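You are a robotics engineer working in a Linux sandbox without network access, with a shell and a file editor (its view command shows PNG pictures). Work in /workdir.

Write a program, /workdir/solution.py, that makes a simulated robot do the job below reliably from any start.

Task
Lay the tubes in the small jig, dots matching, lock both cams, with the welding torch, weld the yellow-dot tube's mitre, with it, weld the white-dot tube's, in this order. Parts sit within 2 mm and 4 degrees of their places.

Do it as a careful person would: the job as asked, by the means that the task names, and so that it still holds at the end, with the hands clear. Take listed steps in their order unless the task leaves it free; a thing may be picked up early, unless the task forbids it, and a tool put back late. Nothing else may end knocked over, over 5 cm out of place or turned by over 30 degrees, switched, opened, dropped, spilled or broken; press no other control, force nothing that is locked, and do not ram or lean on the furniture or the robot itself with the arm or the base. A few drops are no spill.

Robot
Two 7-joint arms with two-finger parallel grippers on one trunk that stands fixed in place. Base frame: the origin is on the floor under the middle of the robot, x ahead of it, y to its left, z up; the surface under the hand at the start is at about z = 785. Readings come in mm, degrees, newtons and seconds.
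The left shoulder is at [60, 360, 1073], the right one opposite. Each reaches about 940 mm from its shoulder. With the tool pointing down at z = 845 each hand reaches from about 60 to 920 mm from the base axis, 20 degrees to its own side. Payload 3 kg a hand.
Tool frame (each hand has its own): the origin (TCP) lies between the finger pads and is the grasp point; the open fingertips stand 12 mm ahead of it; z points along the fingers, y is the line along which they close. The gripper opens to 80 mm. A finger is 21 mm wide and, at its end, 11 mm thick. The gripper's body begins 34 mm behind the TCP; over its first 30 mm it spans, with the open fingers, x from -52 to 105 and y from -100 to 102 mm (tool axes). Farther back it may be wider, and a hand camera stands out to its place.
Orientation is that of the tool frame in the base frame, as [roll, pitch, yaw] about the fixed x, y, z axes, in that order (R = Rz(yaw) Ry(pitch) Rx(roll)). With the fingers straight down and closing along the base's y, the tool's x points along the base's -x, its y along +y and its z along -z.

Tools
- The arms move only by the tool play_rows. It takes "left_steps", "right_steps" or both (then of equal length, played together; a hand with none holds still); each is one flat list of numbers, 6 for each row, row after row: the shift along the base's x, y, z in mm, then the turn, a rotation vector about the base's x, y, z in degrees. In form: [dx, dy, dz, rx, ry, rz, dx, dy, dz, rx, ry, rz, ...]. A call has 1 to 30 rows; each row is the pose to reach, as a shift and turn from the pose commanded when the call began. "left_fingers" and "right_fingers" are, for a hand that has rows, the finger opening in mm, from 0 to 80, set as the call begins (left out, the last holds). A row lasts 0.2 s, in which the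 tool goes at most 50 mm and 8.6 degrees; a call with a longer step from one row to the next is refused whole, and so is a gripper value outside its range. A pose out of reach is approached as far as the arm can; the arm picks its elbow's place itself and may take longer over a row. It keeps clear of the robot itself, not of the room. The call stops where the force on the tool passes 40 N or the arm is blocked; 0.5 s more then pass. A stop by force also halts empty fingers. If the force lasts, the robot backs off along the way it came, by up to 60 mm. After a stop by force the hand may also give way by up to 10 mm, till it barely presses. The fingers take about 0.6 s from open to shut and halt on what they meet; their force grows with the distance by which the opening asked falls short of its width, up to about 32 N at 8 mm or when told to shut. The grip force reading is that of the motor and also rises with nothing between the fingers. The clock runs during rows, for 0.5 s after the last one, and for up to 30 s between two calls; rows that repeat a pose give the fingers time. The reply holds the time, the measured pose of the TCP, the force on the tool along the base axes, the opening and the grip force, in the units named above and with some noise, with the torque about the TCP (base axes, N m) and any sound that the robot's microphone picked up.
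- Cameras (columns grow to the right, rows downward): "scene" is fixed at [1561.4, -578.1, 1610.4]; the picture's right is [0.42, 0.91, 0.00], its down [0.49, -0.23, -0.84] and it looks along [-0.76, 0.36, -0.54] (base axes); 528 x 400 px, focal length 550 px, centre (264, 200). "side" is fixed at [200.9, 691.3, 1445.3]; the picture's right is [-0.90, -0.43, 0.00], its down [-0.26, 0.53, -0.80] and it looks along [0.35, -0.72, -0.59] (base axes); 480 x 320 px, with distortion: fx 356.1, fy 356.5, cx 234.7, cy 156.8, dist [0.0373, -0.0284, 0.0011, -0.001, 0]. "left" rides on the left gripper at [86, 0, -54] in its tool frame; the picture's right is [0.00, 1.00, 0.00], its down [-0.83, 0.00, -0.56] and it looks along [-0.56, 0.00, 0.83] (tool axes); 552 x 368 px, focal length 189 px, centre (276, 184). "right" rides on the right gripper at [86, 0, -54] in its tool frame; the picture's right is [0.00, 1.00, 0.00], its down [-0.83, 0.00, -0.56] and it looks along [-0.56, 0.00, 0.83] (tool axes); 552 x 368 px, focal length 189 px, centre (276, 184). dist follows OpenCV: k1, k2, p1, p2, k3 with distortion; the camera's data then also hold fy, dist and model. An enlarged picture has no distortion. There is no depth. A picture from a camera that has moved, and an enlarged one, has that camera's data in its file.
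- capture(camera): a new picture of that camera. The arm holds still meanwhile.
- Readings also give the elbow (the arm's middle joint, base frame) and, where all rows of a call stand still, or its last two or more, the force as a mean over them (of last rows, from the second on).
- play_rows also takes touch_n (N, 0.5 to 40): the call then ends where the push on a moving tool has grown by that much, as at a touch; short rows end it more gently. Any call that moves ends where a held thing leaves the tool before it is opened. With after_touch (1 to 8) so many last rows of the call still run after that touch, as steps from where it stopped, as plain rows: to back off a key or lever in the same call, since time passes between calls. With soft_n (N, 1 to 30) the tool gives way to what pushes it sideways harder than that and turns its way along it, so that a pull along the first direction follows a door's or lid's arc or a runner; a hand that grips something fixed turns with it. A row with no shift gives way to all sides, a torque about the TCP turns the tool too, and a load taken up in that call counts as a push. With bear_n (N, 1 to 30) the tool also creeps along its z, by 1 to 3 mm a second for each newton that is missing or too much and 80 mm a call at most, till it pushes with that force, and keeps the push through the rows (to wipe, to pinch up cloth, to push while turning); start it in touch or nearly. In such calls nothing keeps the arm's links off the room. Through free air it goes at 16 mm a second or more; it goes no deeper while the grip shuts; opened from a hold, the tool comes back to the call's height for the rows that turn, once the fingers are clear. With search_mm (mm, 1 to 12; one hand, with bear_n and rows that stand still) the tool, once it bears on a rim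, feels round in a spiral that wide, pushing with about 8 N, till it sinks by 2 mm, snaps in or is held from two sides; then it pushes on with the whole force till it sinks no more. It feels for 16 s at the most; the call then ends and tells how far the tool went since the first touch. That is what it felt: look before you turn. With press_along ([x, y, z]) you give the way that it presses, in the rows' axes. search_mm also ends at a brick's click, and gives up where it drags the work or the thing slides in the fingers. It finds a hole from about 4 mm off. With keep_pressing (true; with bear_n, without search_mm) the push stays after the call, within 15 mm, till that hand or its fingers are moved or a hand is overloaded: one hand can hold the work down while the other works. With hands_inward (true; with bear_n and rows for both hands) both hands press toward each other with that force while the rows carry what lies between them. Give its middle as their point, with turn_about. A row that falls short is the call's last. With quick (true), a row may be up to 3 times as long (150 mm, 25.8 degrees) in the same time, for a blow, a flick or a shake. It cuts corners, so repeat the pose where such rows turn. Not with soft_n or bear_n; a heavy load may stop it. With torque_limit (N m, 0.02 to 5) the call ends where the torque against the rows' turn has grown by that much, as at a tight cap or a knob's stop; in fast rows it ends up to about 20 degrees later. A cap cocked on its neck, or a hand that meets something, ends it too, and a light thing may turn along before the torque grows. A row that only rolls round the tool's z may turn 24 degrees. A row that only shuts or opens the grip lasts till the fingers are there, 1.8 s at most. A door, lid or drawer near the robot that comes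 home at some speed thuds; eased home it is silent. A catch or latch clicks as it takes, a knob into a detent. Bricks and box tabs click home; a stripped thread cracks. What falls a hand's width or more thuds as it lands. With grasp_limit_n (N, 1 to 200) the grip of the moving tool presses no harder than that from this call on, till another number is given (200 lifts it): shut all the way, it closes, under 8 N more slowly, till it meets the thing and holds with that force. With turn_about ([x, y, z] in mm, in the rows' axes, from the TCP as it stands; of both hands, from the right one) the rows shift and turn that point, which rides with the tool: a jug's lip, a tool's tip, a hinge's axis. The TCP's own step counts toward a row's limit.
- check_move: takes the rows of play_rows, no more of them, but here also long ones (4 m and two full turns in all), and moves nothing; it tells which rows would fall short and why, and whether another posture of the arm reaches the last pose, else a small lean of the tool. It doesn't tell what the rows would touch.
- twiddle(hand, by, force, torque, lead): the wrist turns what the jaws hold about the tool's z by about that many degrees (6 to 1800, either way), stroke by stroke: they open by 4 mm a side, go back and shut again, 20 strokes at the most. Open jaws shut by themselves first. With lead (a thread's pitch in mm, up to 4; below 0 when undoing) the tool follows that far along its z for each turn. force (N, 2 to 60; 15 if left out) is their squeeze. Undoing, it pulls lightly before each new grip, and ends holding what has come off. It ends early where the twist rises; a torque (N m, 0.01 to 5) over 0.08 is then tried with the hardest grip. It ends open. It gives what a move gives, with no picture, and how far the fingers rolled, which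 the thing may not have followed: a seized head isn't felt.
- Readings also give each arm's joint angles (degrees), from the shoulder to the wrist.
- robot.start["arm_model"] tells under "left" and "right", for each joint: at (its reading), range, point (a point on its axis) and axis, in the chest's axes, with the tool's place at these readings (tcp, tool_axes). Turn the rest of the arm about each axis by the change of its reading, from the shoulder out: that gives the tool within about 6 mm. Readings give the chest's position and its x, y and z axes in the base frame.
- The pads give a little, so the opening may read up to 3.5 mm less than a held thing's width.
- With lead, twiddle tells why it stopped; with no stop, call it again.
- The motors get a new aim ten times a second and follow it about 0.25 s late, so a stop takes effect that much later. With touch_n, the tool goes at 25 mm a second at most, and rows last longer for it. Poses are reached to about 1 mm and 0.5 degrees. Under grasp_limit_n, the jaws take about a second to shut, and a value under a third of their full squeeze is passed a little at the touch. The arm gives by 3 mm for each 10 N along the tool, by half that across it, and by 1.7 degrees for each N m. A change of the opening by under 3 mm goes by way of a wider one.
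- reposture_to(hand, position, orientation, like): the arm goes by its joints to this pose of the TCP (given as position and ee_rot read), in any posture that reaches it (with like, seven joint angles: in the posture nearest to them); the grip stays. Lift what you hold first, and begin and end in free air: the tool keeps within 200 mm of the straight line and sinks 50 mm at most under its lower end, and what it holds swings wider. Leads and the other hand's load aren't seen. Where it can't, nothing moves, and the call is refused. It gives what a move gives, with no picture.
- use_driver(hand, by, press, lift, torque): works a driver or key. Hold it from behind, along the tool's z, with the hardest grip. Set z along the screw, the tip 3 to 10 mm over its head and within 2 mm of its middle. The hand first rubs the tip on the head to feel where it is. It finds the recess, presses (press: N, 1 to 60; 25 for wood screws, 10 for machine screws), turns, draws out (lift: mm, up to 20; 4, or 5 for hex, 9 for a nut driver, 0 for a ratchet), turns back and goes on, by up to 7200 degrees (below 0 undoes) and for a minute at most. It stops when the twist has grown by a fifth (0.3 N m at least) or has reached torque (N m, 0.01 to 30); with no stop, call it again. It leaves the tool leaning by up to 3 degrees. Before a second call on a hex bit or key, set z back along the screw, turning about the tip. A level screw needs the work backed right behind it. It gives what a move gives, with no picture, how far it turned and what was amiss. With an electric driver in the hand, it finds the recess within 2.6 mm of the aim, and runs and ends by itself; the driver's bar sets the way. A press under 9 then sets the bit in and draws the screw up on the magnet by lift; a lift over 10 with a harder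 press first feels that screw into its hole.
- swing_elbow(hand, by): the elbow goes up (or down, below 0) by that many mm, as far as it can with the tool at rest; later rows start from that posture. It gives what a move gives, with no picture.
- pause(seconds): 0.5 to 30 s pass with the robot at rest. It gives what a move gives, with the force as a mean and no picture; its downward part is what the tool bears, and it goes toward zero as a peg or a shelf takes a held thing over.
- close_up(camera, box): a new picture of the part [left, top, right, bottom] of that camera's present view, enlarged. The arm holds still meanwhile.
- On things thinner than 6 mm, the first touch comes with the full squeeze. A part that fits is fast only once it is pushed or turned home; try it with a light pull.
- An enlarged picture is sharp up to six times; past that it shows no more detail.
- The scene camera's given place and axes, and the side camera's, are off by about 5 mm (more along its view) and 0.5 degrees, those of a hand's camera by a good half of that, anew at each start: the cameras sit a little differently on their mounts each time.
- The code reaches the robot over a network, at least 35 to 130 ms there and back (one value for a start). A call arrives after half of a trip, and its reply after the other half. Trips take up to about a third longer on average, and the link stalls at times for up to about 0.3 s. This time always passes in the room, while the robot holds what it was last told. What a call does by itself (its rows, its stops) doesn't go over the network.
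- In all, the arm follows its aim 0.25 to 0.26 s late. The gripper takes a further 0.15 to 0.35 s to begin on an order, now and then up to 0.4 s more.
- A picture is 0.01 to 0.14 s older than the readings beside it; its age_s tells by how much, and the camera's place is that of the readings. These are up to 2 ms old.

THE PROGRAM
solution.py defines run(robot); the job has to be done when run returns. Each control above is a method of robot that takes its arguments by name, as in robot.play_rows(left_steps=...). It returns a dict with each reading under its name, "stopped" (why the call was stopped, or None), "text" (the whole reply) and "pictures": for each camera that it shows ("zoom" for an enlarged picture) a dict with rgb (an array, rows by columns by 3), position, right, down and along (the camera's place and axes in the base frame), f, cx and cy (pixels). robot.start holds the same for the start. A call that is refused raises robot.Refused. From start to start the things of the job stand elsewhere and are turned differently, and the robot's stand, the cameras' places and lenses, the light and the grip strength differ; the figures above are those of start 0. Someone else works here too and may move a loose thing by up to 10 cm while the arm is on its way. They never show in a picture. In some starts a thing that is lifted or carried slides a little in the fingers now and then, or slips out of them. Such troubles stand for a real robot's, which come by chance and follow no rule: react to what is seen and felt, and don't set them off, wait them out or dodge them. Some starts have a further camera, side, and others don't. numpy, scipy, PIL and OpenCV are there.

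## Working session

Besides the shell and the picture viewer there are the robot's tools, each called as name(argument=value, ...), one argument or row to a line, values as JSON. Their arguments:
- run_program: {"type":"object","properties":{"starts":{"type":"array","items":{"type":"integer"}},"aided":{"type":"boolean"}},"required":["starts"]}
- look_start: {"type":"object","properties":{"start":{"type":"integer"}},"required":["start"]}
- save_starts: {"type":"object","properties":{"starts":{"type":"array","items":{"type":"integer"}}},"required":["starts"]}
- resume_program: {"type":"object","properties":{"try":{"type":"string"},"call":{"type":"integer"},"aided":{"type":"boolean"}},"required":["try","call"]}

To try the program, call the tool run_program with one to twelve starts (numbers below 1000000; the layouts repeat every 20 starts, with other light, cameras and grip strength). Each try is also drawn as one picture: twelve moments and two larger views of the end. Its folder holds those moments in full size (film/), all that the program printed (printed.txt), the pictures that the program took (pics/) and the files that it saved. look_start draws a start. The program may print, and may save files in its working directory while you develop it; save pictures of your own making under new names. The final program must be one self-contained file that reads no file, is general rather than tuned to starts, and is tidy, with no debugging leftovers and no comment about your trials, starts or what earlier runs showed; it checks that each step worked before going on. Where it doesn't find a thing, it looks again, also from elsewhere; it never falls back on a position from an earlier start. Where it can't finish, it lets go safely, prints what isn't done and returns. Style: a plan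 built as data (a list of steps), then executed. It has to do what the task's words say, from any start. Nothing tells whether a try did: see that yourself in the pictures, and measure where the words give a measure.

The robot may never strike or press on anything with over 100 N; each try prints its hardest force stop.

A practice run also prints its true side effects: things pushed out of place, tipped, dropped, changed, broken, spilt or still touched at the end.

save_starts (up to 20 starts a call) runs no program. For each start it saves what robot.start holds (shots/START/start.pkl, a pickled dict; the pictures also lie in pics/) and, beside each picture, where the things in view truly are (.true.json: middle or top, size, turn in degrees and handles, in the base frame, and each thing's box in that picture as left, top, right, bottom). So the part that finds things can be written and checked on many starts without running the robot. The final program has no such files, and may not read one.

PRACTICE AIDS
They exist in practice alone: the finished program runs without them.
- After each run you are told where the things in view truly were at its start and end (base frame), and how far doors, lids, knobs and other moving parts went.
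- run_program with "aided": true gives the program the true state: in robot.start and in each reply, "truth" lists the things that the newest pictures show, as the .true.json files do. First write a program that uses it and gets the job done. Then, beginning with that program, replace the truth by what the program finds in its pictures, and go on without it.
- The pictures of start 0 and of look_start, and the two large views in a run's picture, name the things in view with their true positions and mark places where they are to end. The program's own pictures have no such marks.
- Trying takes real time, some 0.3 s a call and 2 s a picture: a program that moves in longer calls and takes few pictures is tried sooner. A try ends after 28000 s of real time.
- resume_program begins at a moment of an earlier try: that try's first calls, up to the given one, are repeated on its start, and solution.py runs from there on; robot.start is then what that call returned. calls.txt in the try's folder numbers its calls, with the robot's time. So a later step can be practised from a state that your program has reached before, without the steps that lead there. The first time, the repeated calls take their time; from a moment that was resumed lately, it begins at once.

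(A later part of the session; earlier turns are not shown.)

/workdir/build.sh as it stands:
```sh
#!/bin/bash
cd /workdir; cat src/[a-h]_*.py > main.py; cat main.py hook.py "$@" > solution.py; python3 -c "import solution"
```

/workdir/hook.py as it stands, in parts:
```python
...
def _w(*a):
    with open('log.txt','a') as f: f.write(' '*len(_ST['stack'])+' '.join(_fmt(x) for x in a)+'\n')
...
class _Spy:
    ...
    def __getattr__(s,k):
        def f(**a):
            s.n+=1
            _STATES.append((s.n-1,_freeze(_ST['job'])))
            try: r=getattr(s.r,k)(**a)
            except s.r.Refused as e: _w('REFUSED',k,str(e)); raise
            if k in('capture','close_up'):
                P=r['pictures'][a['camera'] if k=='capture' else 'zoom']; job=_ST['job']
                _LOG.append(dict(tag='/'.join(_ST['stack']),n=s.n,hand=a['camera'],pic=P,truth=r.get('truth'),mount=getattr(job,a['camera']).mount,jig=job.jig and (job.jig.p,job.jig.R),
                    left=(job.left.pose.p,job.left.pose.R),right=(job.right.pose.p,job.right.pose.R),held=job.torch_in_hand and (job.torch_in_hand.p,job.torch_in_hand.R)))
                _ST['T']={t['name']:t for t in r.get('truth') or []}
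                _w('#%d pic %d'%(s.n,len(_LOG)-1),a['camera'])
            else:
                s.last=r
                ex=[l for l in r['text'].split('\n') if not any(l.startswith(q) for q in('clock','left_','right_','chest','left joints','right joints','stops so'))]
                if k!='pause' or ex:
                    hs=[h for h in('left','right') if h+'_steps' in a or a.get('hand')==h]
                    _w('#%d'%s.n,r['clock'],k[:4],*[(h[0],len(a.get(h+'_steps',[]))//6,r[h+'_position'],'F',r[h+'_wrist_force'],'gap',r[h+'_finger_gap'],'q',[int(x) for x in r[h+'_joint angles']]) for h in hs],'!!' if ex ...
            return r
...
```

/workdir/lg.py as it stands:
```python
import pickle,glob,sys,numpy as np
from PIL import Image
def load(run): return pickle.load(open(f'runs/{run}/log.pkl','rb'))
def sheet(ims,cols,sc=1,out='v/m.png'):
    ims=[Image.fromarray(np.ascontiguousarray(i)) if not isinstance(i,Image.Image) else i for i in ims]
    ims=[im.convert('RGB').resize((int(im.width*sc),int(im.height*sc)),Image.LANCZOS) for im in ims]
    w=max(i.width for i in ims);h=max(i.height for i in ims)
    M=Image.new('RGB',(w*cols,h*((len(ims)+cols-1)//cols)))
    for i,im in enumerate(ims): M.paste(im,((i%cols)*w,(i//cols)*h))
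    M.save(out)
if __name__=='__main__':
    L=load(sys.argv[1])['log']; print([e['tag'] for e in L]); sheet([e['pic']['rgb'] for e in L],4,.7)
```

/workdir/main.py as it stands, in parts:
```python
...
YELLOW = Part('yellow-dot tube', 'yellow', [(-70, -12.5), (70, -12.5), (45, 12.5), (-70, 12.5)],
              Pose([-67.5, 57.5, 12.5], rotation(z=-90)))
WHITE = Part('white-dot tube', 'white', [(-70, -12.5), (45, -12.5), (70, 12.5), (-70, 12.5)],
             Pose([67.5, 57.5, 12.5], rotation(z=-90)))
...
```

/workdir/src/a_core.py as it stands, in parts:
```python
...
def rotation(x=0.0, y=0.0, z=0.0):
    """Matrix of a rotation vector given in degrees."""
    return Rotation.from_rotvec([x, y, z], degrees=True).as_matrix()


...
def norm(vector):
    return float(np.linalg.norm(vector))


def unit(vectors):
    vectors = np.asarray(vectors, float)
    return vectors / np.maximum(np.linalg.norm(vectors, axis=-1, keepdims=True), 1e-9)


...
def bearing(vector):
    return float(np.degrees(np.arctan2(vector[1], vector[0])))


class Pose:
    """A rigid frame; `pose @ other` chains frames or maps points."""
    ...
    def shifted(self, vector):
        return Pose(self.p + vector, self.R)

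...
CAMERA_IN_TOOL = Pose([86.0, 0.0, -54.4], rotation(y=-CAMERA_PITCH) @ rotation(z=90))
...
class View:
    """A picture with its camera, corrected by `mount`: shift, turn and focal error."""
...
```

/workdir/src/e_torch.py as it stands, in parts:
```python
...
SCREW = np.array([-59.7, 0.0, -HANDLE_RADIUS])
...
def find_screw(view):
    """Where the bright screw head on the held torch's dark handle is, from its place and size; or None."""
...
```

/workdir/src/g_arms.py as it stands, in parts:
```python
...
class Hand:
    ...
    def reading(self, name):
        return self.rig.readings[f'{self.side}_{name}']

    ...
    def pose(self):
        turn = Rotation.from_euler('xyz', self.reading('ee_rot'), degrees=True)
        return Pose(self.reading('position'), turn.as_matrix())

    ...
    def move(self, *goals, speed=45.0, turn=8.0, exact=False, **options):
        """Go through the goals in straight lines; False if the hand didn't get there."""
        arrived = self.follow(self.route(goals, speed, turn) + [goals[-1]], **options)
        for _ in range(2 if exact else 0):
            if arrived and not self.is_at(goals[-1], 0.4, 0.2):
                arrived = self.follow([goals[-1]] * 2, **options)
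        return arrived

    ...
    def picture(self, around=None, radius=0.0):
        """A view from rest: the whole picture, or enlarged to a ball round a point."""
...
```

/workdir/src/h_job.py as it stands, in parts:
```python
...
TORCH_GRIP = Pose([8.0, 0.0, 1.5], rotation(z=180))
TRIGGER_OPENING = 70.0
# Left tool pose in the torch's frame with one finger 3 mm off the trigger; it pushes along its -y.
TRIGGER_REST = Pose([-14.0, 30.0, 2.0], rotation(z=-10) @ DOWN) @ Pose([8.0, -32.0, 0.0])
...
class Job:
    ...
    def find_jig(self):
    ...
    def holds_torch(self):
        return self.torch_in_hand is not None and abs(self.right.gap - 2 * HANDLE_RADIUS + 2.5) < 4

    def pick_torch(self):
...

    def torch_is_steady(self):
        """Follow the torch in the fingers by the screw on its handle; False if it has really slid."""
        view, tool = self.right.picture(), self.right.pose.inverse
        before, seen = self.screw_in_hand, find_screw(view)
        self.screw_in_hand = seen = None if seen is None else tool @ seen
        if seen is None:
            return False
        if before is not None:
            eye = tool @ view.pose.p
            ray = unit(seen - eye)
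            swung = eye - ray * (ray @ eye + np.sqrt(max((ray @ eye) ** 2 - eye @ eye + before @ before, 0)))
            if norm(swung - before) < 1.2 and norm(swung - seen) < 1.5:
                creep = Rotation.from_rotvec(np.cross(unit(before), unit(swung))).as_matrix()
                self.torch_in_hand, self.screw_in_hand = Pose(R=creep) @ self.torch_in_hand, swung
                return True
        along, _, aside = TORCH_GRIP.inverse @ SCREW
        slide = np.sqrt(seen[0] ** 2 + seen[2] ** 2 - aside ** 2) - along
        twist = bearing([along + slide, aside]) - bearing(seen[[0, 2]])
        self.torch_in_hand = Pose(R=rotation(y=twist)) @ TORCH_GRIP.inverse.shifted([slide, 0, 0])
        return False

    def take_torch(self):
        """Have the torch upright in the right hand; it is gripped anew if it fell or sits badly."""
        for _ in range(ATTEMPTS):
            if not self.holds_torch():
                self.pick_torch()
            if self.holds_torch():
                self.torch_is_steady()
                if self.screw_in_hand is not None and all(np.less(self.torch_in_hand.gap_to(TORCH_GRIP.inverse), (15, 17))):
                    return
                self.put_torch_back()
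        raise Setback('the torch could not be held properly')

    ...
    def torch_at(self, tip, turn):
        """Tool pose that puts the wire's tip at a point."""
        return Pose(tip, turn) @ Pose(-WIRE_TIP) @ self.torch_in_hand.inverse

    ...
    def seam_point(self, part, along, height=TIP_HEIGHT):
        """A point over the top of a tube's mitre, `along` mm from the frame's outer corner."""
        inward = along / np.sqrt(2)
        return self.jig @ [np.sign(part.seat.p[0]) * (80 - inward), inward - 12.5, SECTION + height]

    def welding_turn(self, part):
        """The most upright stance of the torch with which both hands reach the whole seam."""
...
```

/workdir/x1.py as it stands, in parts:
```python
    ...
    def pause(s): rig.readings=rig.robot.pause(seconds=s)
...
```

```bash
cd /workdir && python3 - <<'E'
p='src/h_job.py'; s=open(p).read()
a=s.index("    def torch_is_steady(self):"); b=s.index("    def take_torch(self):")
s=s[:a]+'''    def torch_is_steady(self):
        """Follow the torch in the fingers by the screw on its handle; False if it has really slid."""
        pivot = Pose(TWIST_PIVOT)
        view = View(self.right.picture().picture, self.right.mount, pivot.inverse @ CAMERA_IN_TOOL)
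        before, seen = self.screw_in_hand, find_screw(view)
        self.screw_in_hand = seen
        if seen is None:
            return False
        if before is not None:
            eye, ray = view.pose.p, unit(seen - view.pose.p)
            swung = eye - ray * (ray @ eye + np.sqrt(max((ray @ eye) ** 2 - eye @ eye + before @ before, 0)))
            if norm(swung - before) < 1.2 and norm(swung - seen) < 1.5:
                creep = Pose(R=Rotation.from_rotvec(np.cross(unit(before), unit(swung))).as_matrix())
                self.torch_in_hand, self.screw_in_hand = pivot @ creep @ pivot.inverse @ self.torch_in_hand, swung
                return True
        square = pivot.inverse @ TORCH_GRIP.inverse
        along, _, aside = square @ SCREW
        slide = np.sqrt(seen[0] ** 2 + seen[2] ** 2 - aside ** 2) - along
        twist = bearing([along + slide, aside]) - bearing(seen[[0, 2]])
        self.torch_in_hand = pivot @ Pose(R=rotation(y=twist)) @ square.shifted([slide, 0, 0])
        return False

'''+s[b:]
s=s.replace("TRIGGER_OPENING = 70.0\n","TWIST_PIVOT = np.array([-10.5, 0.0, -1.5])\nTRIGGER_OPENING = 70.0\n")
open(p,'w').write(s)
p='hook.py'; s=open(p).read()
s=s.replace("'gap',r[h+'_finger_gap'],'q'","'T',np.array(r[h+'_ft_torque'])@Rotation.from_euler('xyz',r[h+'_ee_rot'],degrees=True).as_matrix(),'gap',r[h+'_finger_gap'],'q'")
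open(p,'w').write(s)
E
cat > x2.py <<'E'
def _dev(robot):
    job=Job(robot); rig,right,left=job.rig,job.right,job.left
    job.find_jig()
    def tq(tag,pic=True):
        T=[]
        for k in range(2):
            rig.readings=rig.robot.pause(seconds=0.5); T.append(np.array(right.reading('ft_torque'))@right.pose.R)
        if pic:
            job.torch_is_steady(); T.append(np.array(right.reading('ft_torque'))@right.pose.R)
        h=job.torch_in_hand
        _w('TQ',tag,np.mean(T,0),np.array(T)[:,1],'grip',right.reading('grip_force'),'twist',round(np.degrees(np.arctan2(h.R[2,0],-h.R[0,0])),1) if job.screw_in_hand is not None else None)
    path=job.lifting_path
    job.lifting_path=lambda rest: path(rest)[:1]
    job.pick_torch()
    job.lifting_path=path
    if not job.holds_torch(): print('not held'); return
    _w('TQ home',job.torch_home,job.jig)
    tq('s0')
    for i,p in enumerate(path(job.torch_home)[1:]):
        right.move(p,speed=22,turn=6); tq('s%d'%(i+1))
    job.torch_in_hand=TORCH_GRIP.inverse
    for part in (YELLOW,WHITE):
        job.torch_in_hand=TORCH_GRIP.inverse
        turn=job.welding_turn(part)
        _w('TQ turn',Pose(R=turn))
        for d in (0,-10,10):
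            job.torch_in_hand=TORCH_GRIP.inverse; job.screw_in_hand=None
            right.move(job.torch_at(job.seam_point(part,17,70),turn@rotation(y=d)),speed=25,turn=5); tq('%s %d'%(part.colour,d))
_run=_dev
E
./build.sh x2.py
```

```text
(no output)
```

run_program(
  starts=[3,4,1,10,9,0,14,13],
  aided=true,
)

```text
start 3: the program crashed; ended at 116 s after 79 calls; force stops 0; side effects: none; picture: runs/025_start3/film.png
truly, at the start (base frame, mm): mitred bar middle [680.0, 133.0, 797.0], turned -114.0 degrees; yellow-dot tube middle [576.0, 53.0, 797.0], turned -177.0 degrees; white-dot tube middle [631.0, 307.0, 797.0], turned -77.0 degrees; welding torch middle [641.0, -416.0, 801.0], turned -4.0 degrees; torch trigger middle [652.0, -396.0, 802.0], turned to -0.0 degrees (shut 0.0, open 8.0); yellow cam lever middle [610.0, -40.0, 811.0], turned to 90.0 degrees (shut 0.0, open 90.0); white cam lever middle [720.0, -40.0, 811.0], turned to 90.0 degrees (shut 0.0, open 90.0); angle bracket middle [837.0, -150.0, 804.0], turned -90.0 degrees; fillet base plate middle [820.0, -150.0, 787.0], turned -90.0 degrees; channel offcut middle [860.0, -21.0, 810.0], turned -90.0 degrees; gas nozzle middle [519.0, -531.0, 800.0], turned -4.0 degrees; near frame rail middle [996.0, -108.0, 869.0], turned -90.0 degrees; near clamp arm middle [1019.0, -381.0, 900.0], turned to 1.3 degrees (shut 0.0, open 85.0)
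truly, at the end (base frame, mm): mitred bar middle [680.0, 133.0, 797.0], turned -114.0 degrees; yellow-dot tube middle [576.0, 53.0, 797.0], turned -177.0 degrees; white-dot tube middle [631.0, 307.0, 797.0], turned -77.0 degrees; welding torch middle [776.0, -178.0, 1094.0], turned -14.0 degrees; torch trigger middle [777.0, -190.0, 1113.0], turned to -0.0 degrees (shut 0.0, open 8.0); gas nozzle middle [715.0, -90.0, 965.0], turned -14.0 degrees; angle bracket middle [837.0, -150.0, 804.0], turned -90.0 degrees; near clamp handle middle [1051.0, -381.0, 950.0], turned to -0.0 degrees (shut 0.0, open 60.0); near frame rail middle [996.0, -108.0, 869.0], turned -90.0 degrees; fillet base plate middle [820.0, -150.0, 787.0], turned -90.0 degrees; near clamp arm middle [1019.0, -381.0, 900.0], turned to 1.3 degrees (shut 0.0, open 85.0); white cam lever middle [720.0, -40.0, 811.0], turned to 90.0 degrees (shut 0.0, open 90.0); torch cable middle [989.0, -535.0, 1007.0]; channel offcut middle [860.0, -21.0, 810.0], turned -90.0 degrees; butt joint plate middle [814.0, 290.0, 787.0], turned -90.0 degrees; box section offcut middle [880.0, 492.0, 812.0], turned 0.0 degrees
truly, parts that move: torch trigger turns from 0 (shut) to 8 (open) degrees: -0 at the start, -0 to -0 on the way, -0 at the end; yellow cam lever turns from 0 (shut) to 90 (open) degrees: 90 at the start, 90 to 90 on the way, 90 at the end; white cam lever turns from 0 (shut) to 90 (open) degrees: 90 at the start, 90 to 90 on the way, 90 at the end; near clamp arm turns from 0 (shut) to 85 (open) degrees: 1.3 at the start, 1.3 to 1.3 on the way, 1.3 at the end; near clamp handle turns from 0 (shut) to 60 (open) degrees: -0 at the start, -0 to -0 on the way, -0 at the end; first ram pusher slides from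 0 (shut) to 25 (open) mm: 21.7 at the start, 21.7 to 21.7 on the way, 21.7 at the end
Traceback (most recent call last):
  File "solution.py", line 1204, in run
    finally: _pk.dump(dict(log=_LOG,states=_STATES),open('log.pkl','wb')); _w('real s',_time.time()-t)
             ~~~~~~~~^^^^^^^^^^^^^^^^^^^^^^^^^^^^^^^^^^^^^^^^^^^^^^^^^^^^
AttributeError: Can't get local object '_dev.<locals>.<lambda>'

start 4: the program crashed; ended at 111 s after 79 calls; force stops 0; side effects: none; picture: runs/025_start4/film.png
truly, at the start (base frame, mm): mitred bar middle [610.0, 421.0, 797.0], turned -41.0 degrees; yellow-dot tube middle [625.0, 266.0, 797.0], turned 2.0 degrees; white-dot tube middle [672.0, 313.0, 797.0], turned -2.0 degrees; welding torch middle [644.0, -360.0, 801.0], turned -6.0 degrees; yellow cam lever middle [610.0, 60.0, 811.0], turned to 90.0 degrees (shut 0.0, open 90.0); butt joint plate middle [814.0, 390.0, 787.0], turned -90.0 degrees; white cam lever middle [720.0, 60.0, 811.0], turned to 90.0 degrees (shut 0.0, open 90.0)
truly, at the end (base frame, mm): mitred bar middle [610.0, 421.0, 797.0], turned -41.0 degrees; yellow-dot tube middle [625.0, 266.0, 797.0], turned 2.0 degrees; white-dot tube middle [672.0, 313.0, 797.0], turned -2.0 degrees; welding torch middle [793.0, -143.0, 1081.0], turned 16.0 degrees; torch trigger middle [794.0, -138.0, 1103.0], turned to -0.0 degrees (shut 0.0, open 8.0); torch cable middle [706.0, -284.0, 1066.0]; gas nozzle middle [736.0, -184.0, 929.0], turned 16.0 degrees; near clamp handle middle [1051.0, -281.0, 950.0], turned to -0.0 degrees (shut 0.0, open 60.0); angle bracket middle [837.0, -50.0, 804.0], turned -90.0 degrees; near frame rail middle [996.0, -8.0, 869.0], turned -90.0 degrees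; near clamp arm middle [1019.0, -281.0, 900.0], turned to 1.3 degrees (shut 0.0, open 85.0); fillet base plate middle [820.0, -50.0, 787.0], turned -90.0 degrees; butt joint plate middle [814.0, 390.0, 787.0], turned -90.0 degrees; white cam lever middle [720.0, 60.0, 811.0], turned to 90.0 degrees (shut 0.0, open 90.0); channel offcut middle [860.0, 79.0, 810.0], turned -90.0 degrees; butt joint plate middle [866.0, 390.0, 787.0], turned -90.0 degrees
truly, parts that move: yellow cam lever turns from 0 (shut) to 90 (open) degrees: 90 at the start, 90 to 90 on the way, 90 at the end; white cam lever turns from 0 (shut) to 90 (open) degrees: 90 at the start, 90 to 90 on the way, 90 at the end; torch trigger turns from 0 (shut) to 8 (open) degrees: -0 at the start, -0 to -0 on the way, -0 at the end; near clamp arm turns from 0 (shut) to 85 (open) degrees: 1.3 at the start, 1.3 to 1.3 on the way, 1.3 at the end; near clamp handle turns from 0 (shut) to 60 (open) degrees: -0 at the start, -0 to -0 on the way, -0 at the end; first ram pusher slides from 0 (shut) to 25 (open) mm: 21.7 at the start, 21.7 to 21.7 on the way, 21.7 at the end
Traceback (most recent call last):
  File "solution.py", line 1204, in run
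    finally: _pk.dump(dict(log=_LOG,states=_STATES),open('log.pkl','wb')); _w('real s',_time.time()-t)
             ~~~~~~~~^^^^^^^^^^^^^^^^^^^^^^^^^^^^^^^^^^^^^^^^^^^^^^^^^^^^
AttributeError: Can't get local object '_dev.<locals>.<lambda>'

start 1: the program crashed; ended at 112 s after 79 calls; force stops 0; side effects: none; picture: runs/025_start1/film.png
truly, at the start (base frame, mm): mitred bar middle [435.0, 112.0, 797.0], turned -89.0 degrees; yellow-dot tube middle [464.0, 188.0, 797.0], turned -10.0 degrees; white-dot tube middle [350.0, 308.0, 797.0], turned 63.0 degrees; welding torch middle [436.0, -430.0, 800.0], turned -3.0 degrees; near frame rail middle [795.0, -58.0, 869.0], turned -90.0 degrees; angle bracket middle [637.0, -100.0, 804.0], turned -90.0 degrees; fillet base plate middle [620.0, -100.0, 787.0], turned -90.0 degrees; near clamp handle middle [851.0, -331.0, 950.0], turned to -0.0 degrees (shut 0.0, open 60.0); near clamp arm middle [819.0, -331.0, 900.0], turned to 1.3 degrees (shut 0.0, open 85.0); channel offcut middle [660.0, 29.0, 810.0], turned -90.0 degrees; torch cable middle [531.0, -333.0, 822.0]; white cam lever middle [520.0, 10.0, 811.0], turned to 90.0 degrees (shut 0.0, open 90.0); butt joint plate middle [614.0, 340.0, 787.0], turned -90.0 degrees; channel offcut middle [660.0, 106.0, 810.0], turned -92.0 degrees; yellow cam lever middle [410.0, 10.0, 811.0], turned to 90.0 degrees (shut 0.0, open 90.0); butt joint plate middle [666.0, 340.0, 787.0], turned -90.0 degrees
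truly, at the end (base frame, mm): mitred bar middle [435.0, 112.0, 797.0], turned -89.0 degrees; yellow-dot tube middle [464.0, 188.0, 797.0], turned -10.0 degrees; white-dot tube middle [350.0, 308.0, 797.0], turned 63.0 degrees; welding torch middle [613.0, -146.0, 1071.0], turned 4.0 degrees; torch trigger middle [618.0, -151.0, 1092.0], turned to -0.0 degrees (shut 0.0, open 8.0); gas nozzle middle [523.0, -119.0, 931.0], turned 4.0 degrees; torch cable middle [587.0, -395.0, 1085.0]; butt joint plate middle [614.0, 340.0, 787.0], turned -90.0 degrees; box section offcut middle [680.0, 542.0, 812.0], turned 0.0 degrees; butt joint plate middle [666.0, 340.0, 787.0], turned -90.0 degrees; near frame rail middle [795.0, -58.0, 869.0], turned -90.0 degrees; near clamp handle middle [851.0, -331.0, 950.0], turned to -0.0 degrees (shut 0.0, open 60.0); square tube middle [814.0, 511.0, 865.0], turned 0.0 degrees; square tube middle [817.0, 533.0, 865.0], turned 0.0 degrees; near clamp arm middle [819.0, -331.0, 900.0], turned to 1.3 degrees (shut 0.0, open 85.0); angle bracket middle [637.0, -100.0, 804.0], turned -90.0 degrees
truly, parts that move: near clamp handle turns from 0 (shut) to 60 (open) degrees: -0 at the start, -0 to -0 on the way, -0 at the end; near clamp arm turns from 0 (shut) to 85 (open) degrees: 1.3 at the start, 1.3 to 1.3 on the way, 1.3 at the end; white cam lever turns from 0 (shut) to 90 (open) degrees: 90 at the start, 90 to 90 on the way, 90 at the end; yellow cam lever turns from 0 (shut) to 90 (open) degrees: 90 at the start, 90 to 90 on the way, 90 at the end; torch trigger turns from 0 (shut) to 8 (open) degrees: -0 at the start, -0 to -0 on the way, -0 at the end
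Traceback (most recent call last):
  File "solution.py", line 1204, in run
    finally: _pk.dump(dict(log=_LOG,states=_STATES),open('log.pkl','wb')); _w('real s',_time.time()-t)
             ~~~~~~~~^^^^^^^^^^^^^^^^^^^^^^^^^^^^^^^^^^^^^^^^^^^^^^^^^^^^
AttributeError: Can't get local object '_dev.<locals>.<lambda>'

start 10: the program crashed; ended at 111 s after 79 calls; force stops 0; side effects: none; picture: runs/025_start10/film.png
truly, at the start (base frame, mm): mitred bar middle [603.0, 272.0, 797.0], turned 104.0 degrees; yellow-dot tube middle [582.0, 437.0, 797.0], turned -164.0 degrees; white-dot tube middle [591.0, 357.0, 797.0], turned -170.0 degrees; welding torch middle [631.0, -313.0, 802.0], turned 3.0 degrees; yellow cam lever middle [610.0, 110.0, 811.0], turned to 90.0 degrees (shut 0.0, open 90.0); white cam lever middle [720.0, 110.0, 811.0], turned to 90.0 degrees (shut 0.0, open 90.0); angle bracket middle [837.0, 0.0, 804.0], turned -90.0 degrees; torch trigger middle [640.0, -292.0, 802.0], turned to -0.0 degrees (shut 0.0, open 8.0); fillet base plate middle [820.0, 0.0, 787.0], turned -90.0 degrees; channel offcut middle [860.0, 129.0, 810.0], turned -90.0 degrees
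truly, at the end (base frame, mm): mitred bar middle [603.0, 272.0, 797.0], turned 104.0 degrees; yellow-dot tube middle [582.0, 437.0, 797.0], turned -164.0 degrees; white-dot tube middle [591.0, 357.0, 797.0], turned -170.0 degrees; welding torch middle [787.0, -59.0, 1080.0], turned 1.0 degrees; torch trigger middle [790.0, -63.0, 1101.0], turned to -0.0 degrees (shut 0.0, open 8.0); gas nozzle middle [719.0, -35.0, 928.0], turned 1.0 degrees; torch cable middle [1028.0, -305.0, 1018.0]; near clamp handle middle [1051.0, -231.0, 950.0], turned to -0.0 degrees (shut 0.0, open 60.0); angle bracket middle [837.0, 0.0, 804.0], turned -90.0 degrees; near frame rail middle [996.0, 42.0, 869.0], turned -90.0 degrees; near clamp arm middle [1019.0, -231.0, 900.0], turned to 1.3 degrees (shut 0.0, open 85.0); fillet base plate middle [820.0, 0.0, 787.0], turned -90.0 degrees; butt joint plate middle [814.0, 440.0, 787.0], turned -90.0 degrees; white cam lever middle [720.0, 110.0, 811.0], turned to 90.0 degrees (shut 0.0, open 90.0); channel offcut middle [860.0, 129.0, 810.0], turned -90.0 degrees; yellow cam lever middle [610.0, 110.0, 811.0], turned to 90.0 degrees (shut 0.0, open 90.0)
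truly, parts that move: yellow cam lever turns from 0 (shut) to 90 (open) degrees: 90 at the start, 90 to 90 on the way, 90 at the end; white cam lever turns from 0 (shut) to 90 (open) degrees: 90 at the start, 90 to 90 on the way, 90 at the end; torch trigger turns from 0 (shut) to 8 (open) degrees: -0 at the start, -0 to -0 on the way, -0 at the end; near clamp arm turns from 0 (shut) to 85 (open) degrees: 1.3 at the start, 1.3 to 1.3 on the way, 1.3 at the end; near clamp handle turns from 0 (shut) to 60 (open) degrees: -0 at the start, -0 to -0 on the way, -0 at the end; first ram pusher slides from 0 (shut) to 25 (open) mm: 21.7 at the start, 21.7 to 21.7 on the way, 21.7 at the end
Traceback (most recent call last):
  File "solution.py", line 1204, in run
    finally: _pk.dump(dict(log=_LOG,states=_STATES),open('log.pkl','wb')); _w('real s',_time.time()-t)
             ~~~~~~~~^^^^^^^^^^^^^^^^^^^^^^^^^^^^^^^^^^^^^^^^^^^^^^^^^^^^
AttributeError: Can't get local object '_dev.<locals>.<lambda>'

start 9: the program crashed; ended at 108 s after 79 calls; force stops 0; side effects: none; picture: runs/025_start9/film.png
truly, at the start (base frame, mm): mitred bar middle [649.0, 206.0, 797.0], turned -90.0 degrees; yellow-dot tube middle [624.0, 283.0, 797.0], turned -11.0 degrees; white-dot tube middle [627.0, 400.0, 797.0], turned 8.0 degrees; welding torch middle [643.0, -355.0, 801.0], turned -5.0 degrees; yellow cam lever middle [610.0, 60.0, 811.0], turned to 90.0 degrees (shut 0.0, open 90.0); torch cable middle [717.0, -277.0, 824.0]; white cam lever middle [720.0, 60.0, 811.0], turned to 90.0 degrees (shut 0.0, open 90.0); torch trigger middle [655.0, -336.0, 801.0], turned to -0.0 degrees (shut 0.0, open 8.0); angle bracket middle [837.0, -50.0, 804.0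], turned -90.0 degrees; fillet base plate middle [820.0, -50.0, 787.0], turned -90.0 degrees; channel offcut middle [860.0, 79.0, 810.0], turned -90.0 degrees
truly, at the end (base frame, mm): mitred bar middle [649.0, 206.0, 797.0], turned -90.0 degrees; yellow-dot tube middle [624.0, 283.0, 797.0], turned -11.0 degrees; white-dot tube middle [627.0, 400.0, 797.0], turned 8.0 degrees; welding torch middle [788.0, -100.0, 1077.0], turned -7.0 degrees; torch trigger middle [790.0, -106.0, 1098.0], turned to -0.0 degrees (shut 0.0, open 8.0); gas nozzle middle [723.0, -55.0, 929.0], turned -7.0 degrees; torch cable middle [713.0, -348.0, 1083.0]; near clamp handle middle [1051.0, -281.0, 950.0], turned to -0.0 degrees (shut 0.0, open 60.0); angle bracket middle [837.0, -50.0, 804.0], turned -90.0 degrees; near frame rail middle [996.0, -8.0, 869.0], turned -90.0 degrees; near clamp arm middle [1019.0, -281.0, 900.0], turned to 1.3 degrees (shut 0.0, open 85.0); fillet base plate middle [820.0, -50.0, 787.0], turned -90.0 degrees; butt joint plate middle [814.0, 390.0, 787.0], turned -90.0 degrees; white cam lever middle [720.0, 60.0, 811.0], turned to 90.0 degrees (shut 0.0, open 90.0); channel offcut middle [860.0, 79.0, 810.0], turned -90.0 degrees; butt joint plate middle [866.0, 390.0, 787.0], turned -90.0 degrees
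truly, parts that move: yellow cam lever turns from 0 (shut) to 90 (open) degrees: 90 at the start, 90 to 90 on the way, 90 at the end; white cam lever turns from 0 (shut) to 90 (open) degrees: 90 at the start, 90 to 90 on the way, 90 at the end; torch trigger turns from 0 (shut) to 8 (open) degrees: -0 at the start, -0 to -0 on the way, -0 at the end; near clamp arm turns from 0 (shut) to 85 (open) degrees: 1.3 at the start, 1.3 to 1.3 on the way, 1.3 at the end; near clamp handle turns from 0 (shut) to 60 (open) degrees: -0 at the start, -0 to -0 on the way, -0 at the end; first ram pusher slides from 0 (shut) to 25 (open) mm: 21.7 at the start, 21.7 to 21.7 on the way, 21.7 at the end
Traceback (most recent call last):
  File "solution.py", line 1204, in run
    finally: _pk.dump(dict(log=_LOG,states=_STATES),open('log.pkl','wb')); _w('real s',_time.time()-t)
             ~~~~~~~~^^^^^^^^^^^^^^^^^^^^^^^^^^^^^^^^^^^^^^^^^^^^^^^^^^^^
AttributeError: Can't get local object '_dev.<locals>.<lambda>'

start 0: the program crashed; ended at 108 s after 79 calls; force stops 0; side effects: none; picture: runs/025_start0/film.png
truly, at the start (base frame, mm): mitred bar middle [576.0, 131.0, 797.0], turned 91.0 degrees; yellow-dot tube middle [558.0, 191.0, 797.0], turned -5.0 degrees; white-dot tube middle [537.0, 298.0, 797.0], turned 149.0 degrees; welding torch middle [583.0, -399.0, 801.0], turned -1.0 degrees; torch trigger middle [593.0, -380.0, 801.0], turned to -0.0 degrees (shut 0.0, open 8.0); angle bracket middle [787.0, -100.0, 804.0], turned -90.0 degrees; butt joint plate middle [764.0, 340.0, 787.0], turned -90.0 degrees; fillet base plate middle [770.0, -100.0, 787.0], turned -90.0 degrees; white cam lever middle [670.0, 10.0, 811.0], turned to 90.0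 degrees (shut 0.0, open 90.0); yellow cam lever middle [560.0, 10.0, 811.0], turned to 90.0 degrees (shut 0.0, open 90.0); butt joint plate middle [816.0, 340.0, 787.0], turned -90.0 degrees; near clamp arm middle [969.0, -331.0, 900.0], turned to 1.3 degrees (shut 0.0, open 85.0); near clamp handle middle [1001.0, -331.0, 950.0], turned to -0.0 degrees (shut 0.0, open 60.0); near frame rail middle [945.0, -58.0, 869.0], turned -90.0 degrees; channel offcut middle [810.0, 29.0, 810.0], turned -90.0 degrees; torch cable middle [949.0, -390.0, 858.0]
truly, at the end (base frame, mm): mitred bar middle [576.0, 131.0, 797.0], turned 91.0 degrees; yellow-dot tube middle [558.0, 191.0, 797.0], turned -5.0 degrees; white-dot tube middle [537.0, 298.0, 797.0], turned 149.0 degrees; welding torch middle [763.0, -158.0, 1070.0], turned 9.0 degrees; torch trigger middle [769.0, -160.0, 1091.0], turned to -0.0 degrees (shut 0.0, open 8.0); gas nozzle middle [673.0, -154.0, 928.0], turned 9.0 degrees; near frame rail middle [945.0, -58.0, 869.0], turned -90.0 degrees; near clamp handle middle [1001.0, -331.0, 950.0], turned to -0.0 degrees (shut 0.0, open 60.0); torch cable middle [992.0, -398.0, 996.0]; near clamp arm middle [969.0, -331.0, 900.0], turned to 1.3 degrees (shut 0.0, open 85.0); angle bracket middle [787.0, -100.0, 804.0], turned -90.0 degrees; butt joint plate middle [764.0, 340.0, 787.0], turned -90.0 degrees; fillet base plate middle [770.0, -100.0, 787.0], turned -90.0 degrees; channel offcut middle [810.0, 29.0, 810.0], turned -90.0 degrees; box section offcut middle [830.0, 542.0, 812.0], turned 0.0 degrees; white cam lever middle [670.0, 10.0, 811.0], turned to 90.0 degrees (shut 0.0, open 90.0)
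truly, parts that move: torch trigger turns from 0 (shut) to 8 (open) degrees: -0 at the start, -0 to -0 on the way, -0 at the end; white cam lever turns from 0 (shut) to 90 (open) degrees: 90 at the start, 90 to 90 on the way, 90 at the end; yellow cam lever turns from 0 (shut) to 90 (open) degrees: 90 at the start, 90 to 90 on the way, 90 at the end; near clamp arm turns from 0 (shut) to 85 (open) degrees: 1.3 at the start, 1.3 to 1.3 on the way, 1.3 at the end; near clamp handle turns from 0 (shut) to 60 (open) degrees: -0 at the start, -0 to -0 on the way, -0 at the end; first ram pusher slides from 0 (shut) to 25 (open) mm: 21.7 at the start, 21.7 to 21.7 on the way, 21.7 at the end
Traceback (most recent call last):
  File "solution.py", line 1204, in run
    finally: _pk.dump(dict(log=_LOG,states=_STATES),open('log.pkl','wb')); _w('real s',_time.time()-t)
             ~~~~~~~~^^^^^^^^^^^^^^^^^^^^^^^^^^^^^^^^^^^^^^^^^^^^^^^^^^^^
AttributeError: Can't get local object '_dev.<locals>.<lambda>'

start 14: the program crashed; ended at 113 s after 79 calls; force stops 0; side effects: none; picture: runs/025_start14/film.png
truly, at the start (base frame, mm): mitred bar middle [558.0, 69.0, 797.0], turned 96.0 degrees; yellow-dot tube middle [629.0, 191.0, 797.0], turned -116.0 degrees; white-dot tube middle [541.0, 309.0, 797.0], turned -99.0 degrees; welding torch middle [531.0, -463.0, 802.0], turned 2.0 degrees; butt joint plate middle [714.0, 290.0, 787.0], turned -90.0 degrees; yellow cam lever middle [510.0, -40.0, 811.0], turned to 90.0 degrees (shut 0.0, open 90.0); butt joint plate middle [766.0, 290.0, 787.0], turned -90.0 degrees; white cam lever middle [620.0, -40.0, 811.0], turned to 90.0 degrees (shut 0.0, open 90.0); torch trigger middle [539.0, -443.0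, 802.0], turned to -0.0 degrees (shut 0.0, open 8.0); box section offcut middle [780.0, 492.0, 812.0], turned 0.0 degrees; angle bracket middle [737.0, -150.0, 804.0], turned -90.0 degrees; fillet base plate middle [720.0, -150.0, 787.0], turned -90.0 degrees; channel offcut middle [760.0, 56.0, 810.0], turned -92.0 degrees; square tube middle [914.0, 462.0, 865.0], turned 0.0 degrees; channel offcut middle [760.0, -21.0, 810.0], turned -90.0 degrees; square tube middle [917.0, 483.0, 865.0], turned 0.0 degrees
truly, at the end (base frame, mm): mitred bar middle [558.0, 69.0, 797.0], turned 96.0 degrees; yellow-dot tube middle [629.0, 191.0, 797.0], turned -116.0 degrees; white-dot tube middle [541.0, 309.0, 797.0], turned -99.0 degrees; welding torch middle [714.0, -215.0, 1070.0], turned 12.0 degrees; torch trigger middle [720.0, -214.0, 1091.0], turned to -0.0 degrees (shut 0.0, open 8.0); gas nozzle middle [626.0, -230.0, 928.0], turned 12.0 degrees; torch cable middle [944.0, -426.0, 998.0]; near frame rail middle [896.0, -108.0, 869.0], turned -90.0 degrees; near clamp handle middle [951.0, -381.0, 950.0], turned to -0.0 degrees (shut 0.0, open 60.0); box section offcut middle [780.0, 492.0, 812.0], turned 0.0 degrees; butt joint plate middle [714.0, 290.0, 787.0], turned -90.0 degrees; near clamp arm middle [919.0, -381.0, 900.0], turned to 1.3 degrees (shut 0.0, open 85.0); angle bracket middle [737.0, -150.0, 804.0], turned -90.0 degrees; fillet base plate middle [720.0, -150.0, 787.0], turned -90.0 degrees; butt joint plate middle [766.0, 290.0, 787.0], turned -90.0 degrees; channel offcut middle [760.0, -21.0, 810.0], turned -90.0 degrees
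truly, parts that move: yellow cam lever turns from 0 (shut) to 90 (open) degrees: 90 at the start, 90 to 90 on the way, 90 at the end; white cam lever turns from 0 (shut) to 90 (open) degrees: 90 at the start, 90 to 90 on the way, 90 at the end; torch trigger turns from 0 (shut) to 8 (open) degrees: -0 at the start, -0 to -0 on the way, -0 at the end; near clamp arm turns from 0 (shut) to 85 (open) degrees: 1.3 at the start, 1.3 to 1.3 on the way, 1.3 at the end; near clamp handle turns from 0 (shut) to 60 (open) degrees: -0 at the start, -0 to -0 on the way, -0 at the end; first ram pusher slides from 0 (shut) to 25 (open) mm: 21.7 at the start, 21.7 to 21.7 on the way, 21.7 at the end
Traceback (most recent call last):
  File "solution.py", line 1204, in run
    finally: _pk.dump(dict(log=_LOG,states=_STATES),open('log.pkl','wb')); _w('real s',_time.time()-t)
             ~~~~~~~~^^^^^^^^^^^^^^^^^^^^^^^^^^^^^^^^^^^^^^^^^^^^^^^^^^^^
AttributeError: Can't get local object '_dev.<locals>.<lambda>'

start 13: the program crashed; ended at 113 s after 79 calls; force stops 0; side effects: none; picture: runs/025_start13/film.png
truly, at the start (base frame, mm): mitred bar middle [474.0, 243.0, 797.0], turned -85.0 degrees; yellow-dot tube middle [541.0, 296.0, 797.0], turned 5.0 degrees; white-dot tube middle [489.0, 378.0, 797.0], turned 31.0 degrees; welding torch middle [533.0, -293.0, 801.0], turned -1.0 degrees; angle bracket middle [737.0, 0.0, 804.0], turned -90.0 degrees; fillet base plate middle [720.0, 0.0, 787.0], turned -90.0 degrees; near frame rail middle [896.0, 42.0, 869.0], turned -90.0 degrees; white cam lever middle [620.0, 110.0, 811.0], turned to 90.0 degrees (shut 0.0, open 90.0); near clamp handle middle [951.0, -231.0, 950.0], turned to -0.0 degrees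 (shut 0.0, open 60.0); near clamp arm middle [919.0, -231.0, 900.0], turned to 1.3 degrees (shut 0.0, open 85.0); yellow cam lever middle [510.0, 110.0, 811.0], turned to 90.0 degrees (shut 0.0, open 90.0); channel offcut middle [760.0, 129.0, 810.0], turned -90.0 degrees; torch trigger middle [543.0, -273.0, 802.0], turned to -0.0 degrees (shut 0.0, open 8.0); torch cable middle [904.0, -282.0, 861.0]; channel offcut middle [760.0, 206.0, 810.0], turned -92.0 degrees; butt joint plate middle [714.0, 440.0, 787.0], turned -90.0 degrees
truly, at the end (base frame, mm): mitred bar middle [474.0, 243.0, 797.0], turned -85.0 degrees; yellow-dot tube middle [541.0, 296.0, 797.0], turned 5.0 degrees; white-dot tube middle [489.0, 378.0, 797.0], turned 31.0 degrees; welding torch middle [714.0, -67.0, 1068.0], turned 12.0 degrees; torch trigger middle [719.0, -67.0, 1089.0], turned to -0.0 degrees (shut 0.0, open 8.0); gas nozzle middle [624.0, -81.0, 927.0], turned 12.0 degrees; butt joint plate middle [714.0, 440.0, 787.0], turned -90.0 degrees; torch cable middle [945.0, -277.0, 1000.0]; near frame rail middle [896.0, 42.0, 869.0], turned -90.0 degrees; near clamp handle middle [951.0, -231.0, 950.0], turned to -0.0 degrees (shut 0.0, open 60.0); near clamp arm middle [919.0, -231.0, 900.0], turned to 1.3 degrees (shut 0.0, open 85.0); butt joint plate middle [766.0, 440.0, 787.0], turned -90.0 degrees; angle bracket middle [737.0, 0.0, 804.0], turned -90.0 degrees; fillet base plate middle [720.0, 0.0, 787.0], turned -90.0 degrees; channel offcut middle [760.0, 129.0, 810.0], turned -90.0 degrees; white cam lever middle [620.0, 110.0, 811.0], turned to 90.0 degrees (shut 0.0, open 90.0)
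truly, parts that move: white cam lever turns from 0 (shut) to 90 (open) degrees: 90 at the start, 90 to 90 on the way, 90 at the end; near clamp handle turns from 0 (shut) to 60 (open) degrees: -0 at the start, -0 to -0 on the way, -0 at the end; near clamp arm turns from 0 (shut) to 85 (open) degrees: 1.3 at the start, 1.3 to 1.3 on the way, 1.3 at the end; yellow cam lever turns from 0 (shut) to 90 (open) degrees: 90 at the start, 90 to 90 on the way, 90 at the end; torch trigger turns from 0 (shut) to 8 (open) degrees: -0 at the start, -0 to -0 on the way, -0 at the end; first ram pusher slides from 0 (shut) to 25 (open) mm: 21.7 at the start, 21.7 to 21.7 on the way, 21.7 at the end
Traceback (most recent call last):
  File "solution.py", line 1204, in run
    finally: _pk.dump(dict(log=_LOG,states=_STATES),open('log.pkl','wb')); _w('real s',_time.time()-t)
             ~~~~~~~~^^^^^^^^^^^^^^^^^^^^^^^^^^^^^^^^^^^^^^^^^^^^^^^^^^^^
AttributeError: Can't get local object '_dev.<locals>.<lambda>'
```

```bash
cd /workdir && for s in 3 10 0 14 13 4 1 9; do echo "== $s"; grep "TQ" runs/025_start$s/log.txt | python3 -c "
import sys,re
out=[]
for l in sys.stdin:
    l=l.strip()
    if 'home' in l: print(l[8:]); continue
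    if 'turn' in l: out.append('\n   turn'+re.findall(r'\[[^\]]*\]',l)[1]); continue
    m=re.findall(r'\[([^\]]*)\]',l); t=[float(x) for x in m[0].split()]
    out.append('%s: %.2f(%.2f,%.2f) tw %s |'%(l.split('[')[0][3:].strip(),t[1],t[0],t[2],l.split()[-1])); g=l.split('grip')[1].split()[0]
print('  ',' '.join(out),'grip',g)
"; done; grep TQ runs/025_start3/log.txt | tail -3
```

```text
== 3
<[ 670.8 -351.3  803.5] [180.    0.   36.7]> <[ 664.4 -187.8  795.3] [0.  0.  0.2]>
   s0: 0.02(-0.04,-0.02) tw -2.20 | s1: 0.14(-0.08,0.01) tw -2.20 | s2: 0.09(-0.03,0.08) tw -2.10 | s3: 0.02(0.07,0.08) tw -1.90 | s4: 0.01(-0.02,0.41) tw -1.70 | 
   turn[-90.  -52.   12.2] yellow 0: -0.16(0.01,0.44) tw -5.70 | yellow -10: -0.13(-0.06,0.37) tw -22.30 | yellow 10: 0.06(-0.04,0.27) tw -22.20 | 
   turn[-90.  -64.   12.2] white 0: -0.09(-0.05,0.38) tw -23.00 | white -10: -0.15(-0.07,0.44) tw -23.00 | white 10: 0.01(-0.05,0.32) tw -23.80 | grip 32.90
== 10
<[ 653.3 -244.5  803.5] [180.    0.   43.2]> <[664.6 -37.2 795. ] [0. 0. 0.]>
   s0: 0.03(-0.04,-0.04) tw -3.60 | s1: 0.16(-0.08,-0.00) tw -3.50 | s2: 0.10(-0.00,0.08) tw -3.40 | s3: 0.04(0.06,0.14) tw -3.30 | s4: 0.10(-0.04,0.44) tw -2.90 | 
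   turn[-90. -52.  12.] yellow 0: -0.05(0.01,0.45) tw -2.10 | yellow -10: -0.06(-0.01,0.46) tw -2.20 | yellow 10: 0.06(0.01,0.36) tw -2.10 | 
   turn[-90. -60.   8.] white 0: -0.04(-0.00,0.47) tw -2.40 | white -10: -0.05(0.00,0.47) tw -2.50 | white 10: 0.01(0.01,0.45) tw -2.30 | grip 43.80
== 0
<[ 610.7 -333.1  803.5] [180.    0.   38.9]> <[ 615.4 -137.3  796.1] [ 0.   0.  -0.1]>
   s0: 0.03(-0.01,-0.03) tw -1.50 | s1: 0.15(-0.08,0.01) tw -0.30 | s2: 0.08(-0.04,0.07) tw 1.70 | s3: 0.01(0.04,0.15) tw 1.90 | s4: 0.06(-0.03,0.44) tw 5.30 | 
   turn[-90.  -52.   11.9] yellow 0: -0.08(0.01,0.44) tw 5.20 | yellow -10: -0.12(0.03,0.46) tw 4.80 | yellow 10: 0.01(0.00,0.34) tw 5.50 | 
   turn[-90.  -52.   11.9] white 0: -0.06(0.02,0.40) tw 5.00 | white -10: -0.11(0.02,0.45) tw 4.80 | white 10: -0.03(0.03,0.37) tw 5.50 | grip 31.30
== 14
<[ 553.3 -396.   803.6] [180.    0.   42.2]> <[ 564.  -187.3  797.1] [ 0.  0. -0.]>
   s0: 0.06(-0.05,-0.02) tw -4.00 | s1: 0.09(-0.05,0.00) tw 4.90 | s2: 0.08(-0.01,0.10) tw None | s3: 0.01(0.05,0.15) tw None | s4: 0.09(0.02,0.46) tw None | 
   turn[-90. -52.  12.] yellow 0: -0.06(0.07,0.44) tw None | yellow -10: -0.13(0.06,0.48) tw None | yellow 10: 0.02(0.06,0.39) tw None | 
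   turn[-90. -52.  12.] white 0: -0.05(0.04,0.41) tw None | white -10: -0.09(0.06,0.47) tw None | white 10: -0.02(0.07,0.39) tw None | grip 22.10
== 13
<[ 561.2 -227.3  803.5] [180.    0.   39.2]> <[565.7 -38.3 794.5] [ 0.   0.  -0.2]>
   s0: 0.08(-0.04,-0.02) tw -5.50 | s1: 0.11(-0.06,-0.03) tw 4.20 | s2: 0.08(-0.03,0.08) tw 4.40 | s3: -0.00(0.05,0.15) tw 4.50 | s4: 0.04(0.01,0.46) tw None | 
   turn[-90.  -52.   11.8] yellow 0: -0.09(0.07,0.46) tw None | yellow -10: -0.12(0.07,0.48) tw None | yellow 10: 0.01(0.05,0.36) tw None | 
   turn[-90.  -52.   11.8] white 0: -0.06(0.05,0.41) tw None | white -10: -0.11(0.06,0.45) tw None | white 10: -0.02(0.04,0.33) tw None | grip 19.90
== 4
<[ 677.1 -297.7  803.5] [180.    0.   34.3]> <[664.7 -88.7 794.7] [ 0.   0.  -0.1]>
   s0: 0.03(0.10,0.02) tw -9.70 | s1: -0.07(0.15,-0.03) tw -17.40 | s2: 0.20(0.25,0.04) tw None | s3: 0.13(0.30,0.03) tw None | s4: 0.15(0.16,-0.17) tw None | 
   turn[-90.  -52.   11.9] yellow 0: 0.04(0.07,-0.20) tw None | yellow -10: 0.08(0.08,-0.22) tw None | yellow 10: 0.03(0.05,-0.18) tw None | 
   turn[-90.  -60.    7.9] white 0: 0.08(0.06,-0.22) tw None | white -10: 0.11(0.08,-0.26) tw None | white 10: 0.06(0.02,-0.19) tw None | grip 23.00
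== 1
<[ 465.5 -364.8  803.5] [180.    0.   36.7]> <[ 464.3 -137.1  794.9] [ 0.   0.  -0.1]>
   s0: -0.04(0.04,0.00) tw -4.50 | s1: 0.02(0.11,-0.03) tw -4.50 | s2: 0.09(0.11,-0.07) tw -4.60 | s3: 0.05(0.12,0.02) tw -4.40 | s4: -0.04(0.07,-0.07) tw -4.40 | 
   turn[-90.  -52.   11.9] yellow 0: -0.14(-0.01,-0.11) tw -4.10 | yellow -10: -0.12(-0.00,-0.13) tw -4.00 | yellow 10: -0.11(-0.01,-0.07) tw -3.90 | 
   turn[-90.  -52.   11.9] white 0: -0.13(0.02,-0.13) tw -4.30 | white -10: -0.08(0.06,-0.13) tw -4.60 | white 10: -0.09(0.04,-0.08) tw -4.30 | grip 34.80
== 9
<[ 675.7 -292.4  803.5] [180.    0.   34.7]> <[664.8 -88.6 795.6] [0.  0.  0.1]>
   s0: -0.08(0.06,0.03) tw -7.00 | s1: 0.00(0.14,-0.10) tw -8.10 | s2: 0.16(0.39,-0.65) tw -8.50 | s3: 0.01(0.13,-0.07) tw -9.50 | s4: 0.08(0.13,-0.11) tw -9.30 | 
   turn[-90.  -52.   12.1] yellow 0: -0.05(0.04,-0.16) tw -9.20 | yellow -10: -0.05(0.04,-0.16) tw -9.20 | yellow 10: -0.02(0.05,-0.14) tw -9.80 | 
   turn[-90.  -60.    8.1] white 0: -0.02(0.05,-0.21) tw -9.90 | white -10: -0.02(0.07,-0.20) tw -9.80 | white 10: 0.02(0.07,-0.16) tw -9.70 | grip 34.60
TQ white 0 [-0.05 -0.09  0.38] [-0.08 -0.12 -0.07] grip 32.80 twist -23.00
TQ white -10 [-0.07 -0.15  0.44] [-0.16 -0.15 -0.15] grip 33.20 twist -23.00
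TQ white 10 [-0.05  0.01  0.32] [ 0.03 -0.    0.01] grip 32.90 twist -23.80
```

```bash
cd /workdir && ls runs/025_start14/pics | tail -8; python3 - <<'E'
import glob,numpy as np
from PIL import Image
from lg import sheet
ims=[]
for s,ks in((14,(-11,-10,-9,-1)),(13,(-8,-7)),(4,(-9,-1))):
    F=sorted(glob.glob(f'runs/025_start{s}/pics/*right.png'))
    for k in ks: ims.append(Image.open(F[k]).crop((126,0,426,368)))
sheet(ims,4,1)
E
```

```text
078_right.json
078_right.png
084_right.json
084_right.png
090_right.json
090_right.png
096_right.json
096_right.png
```

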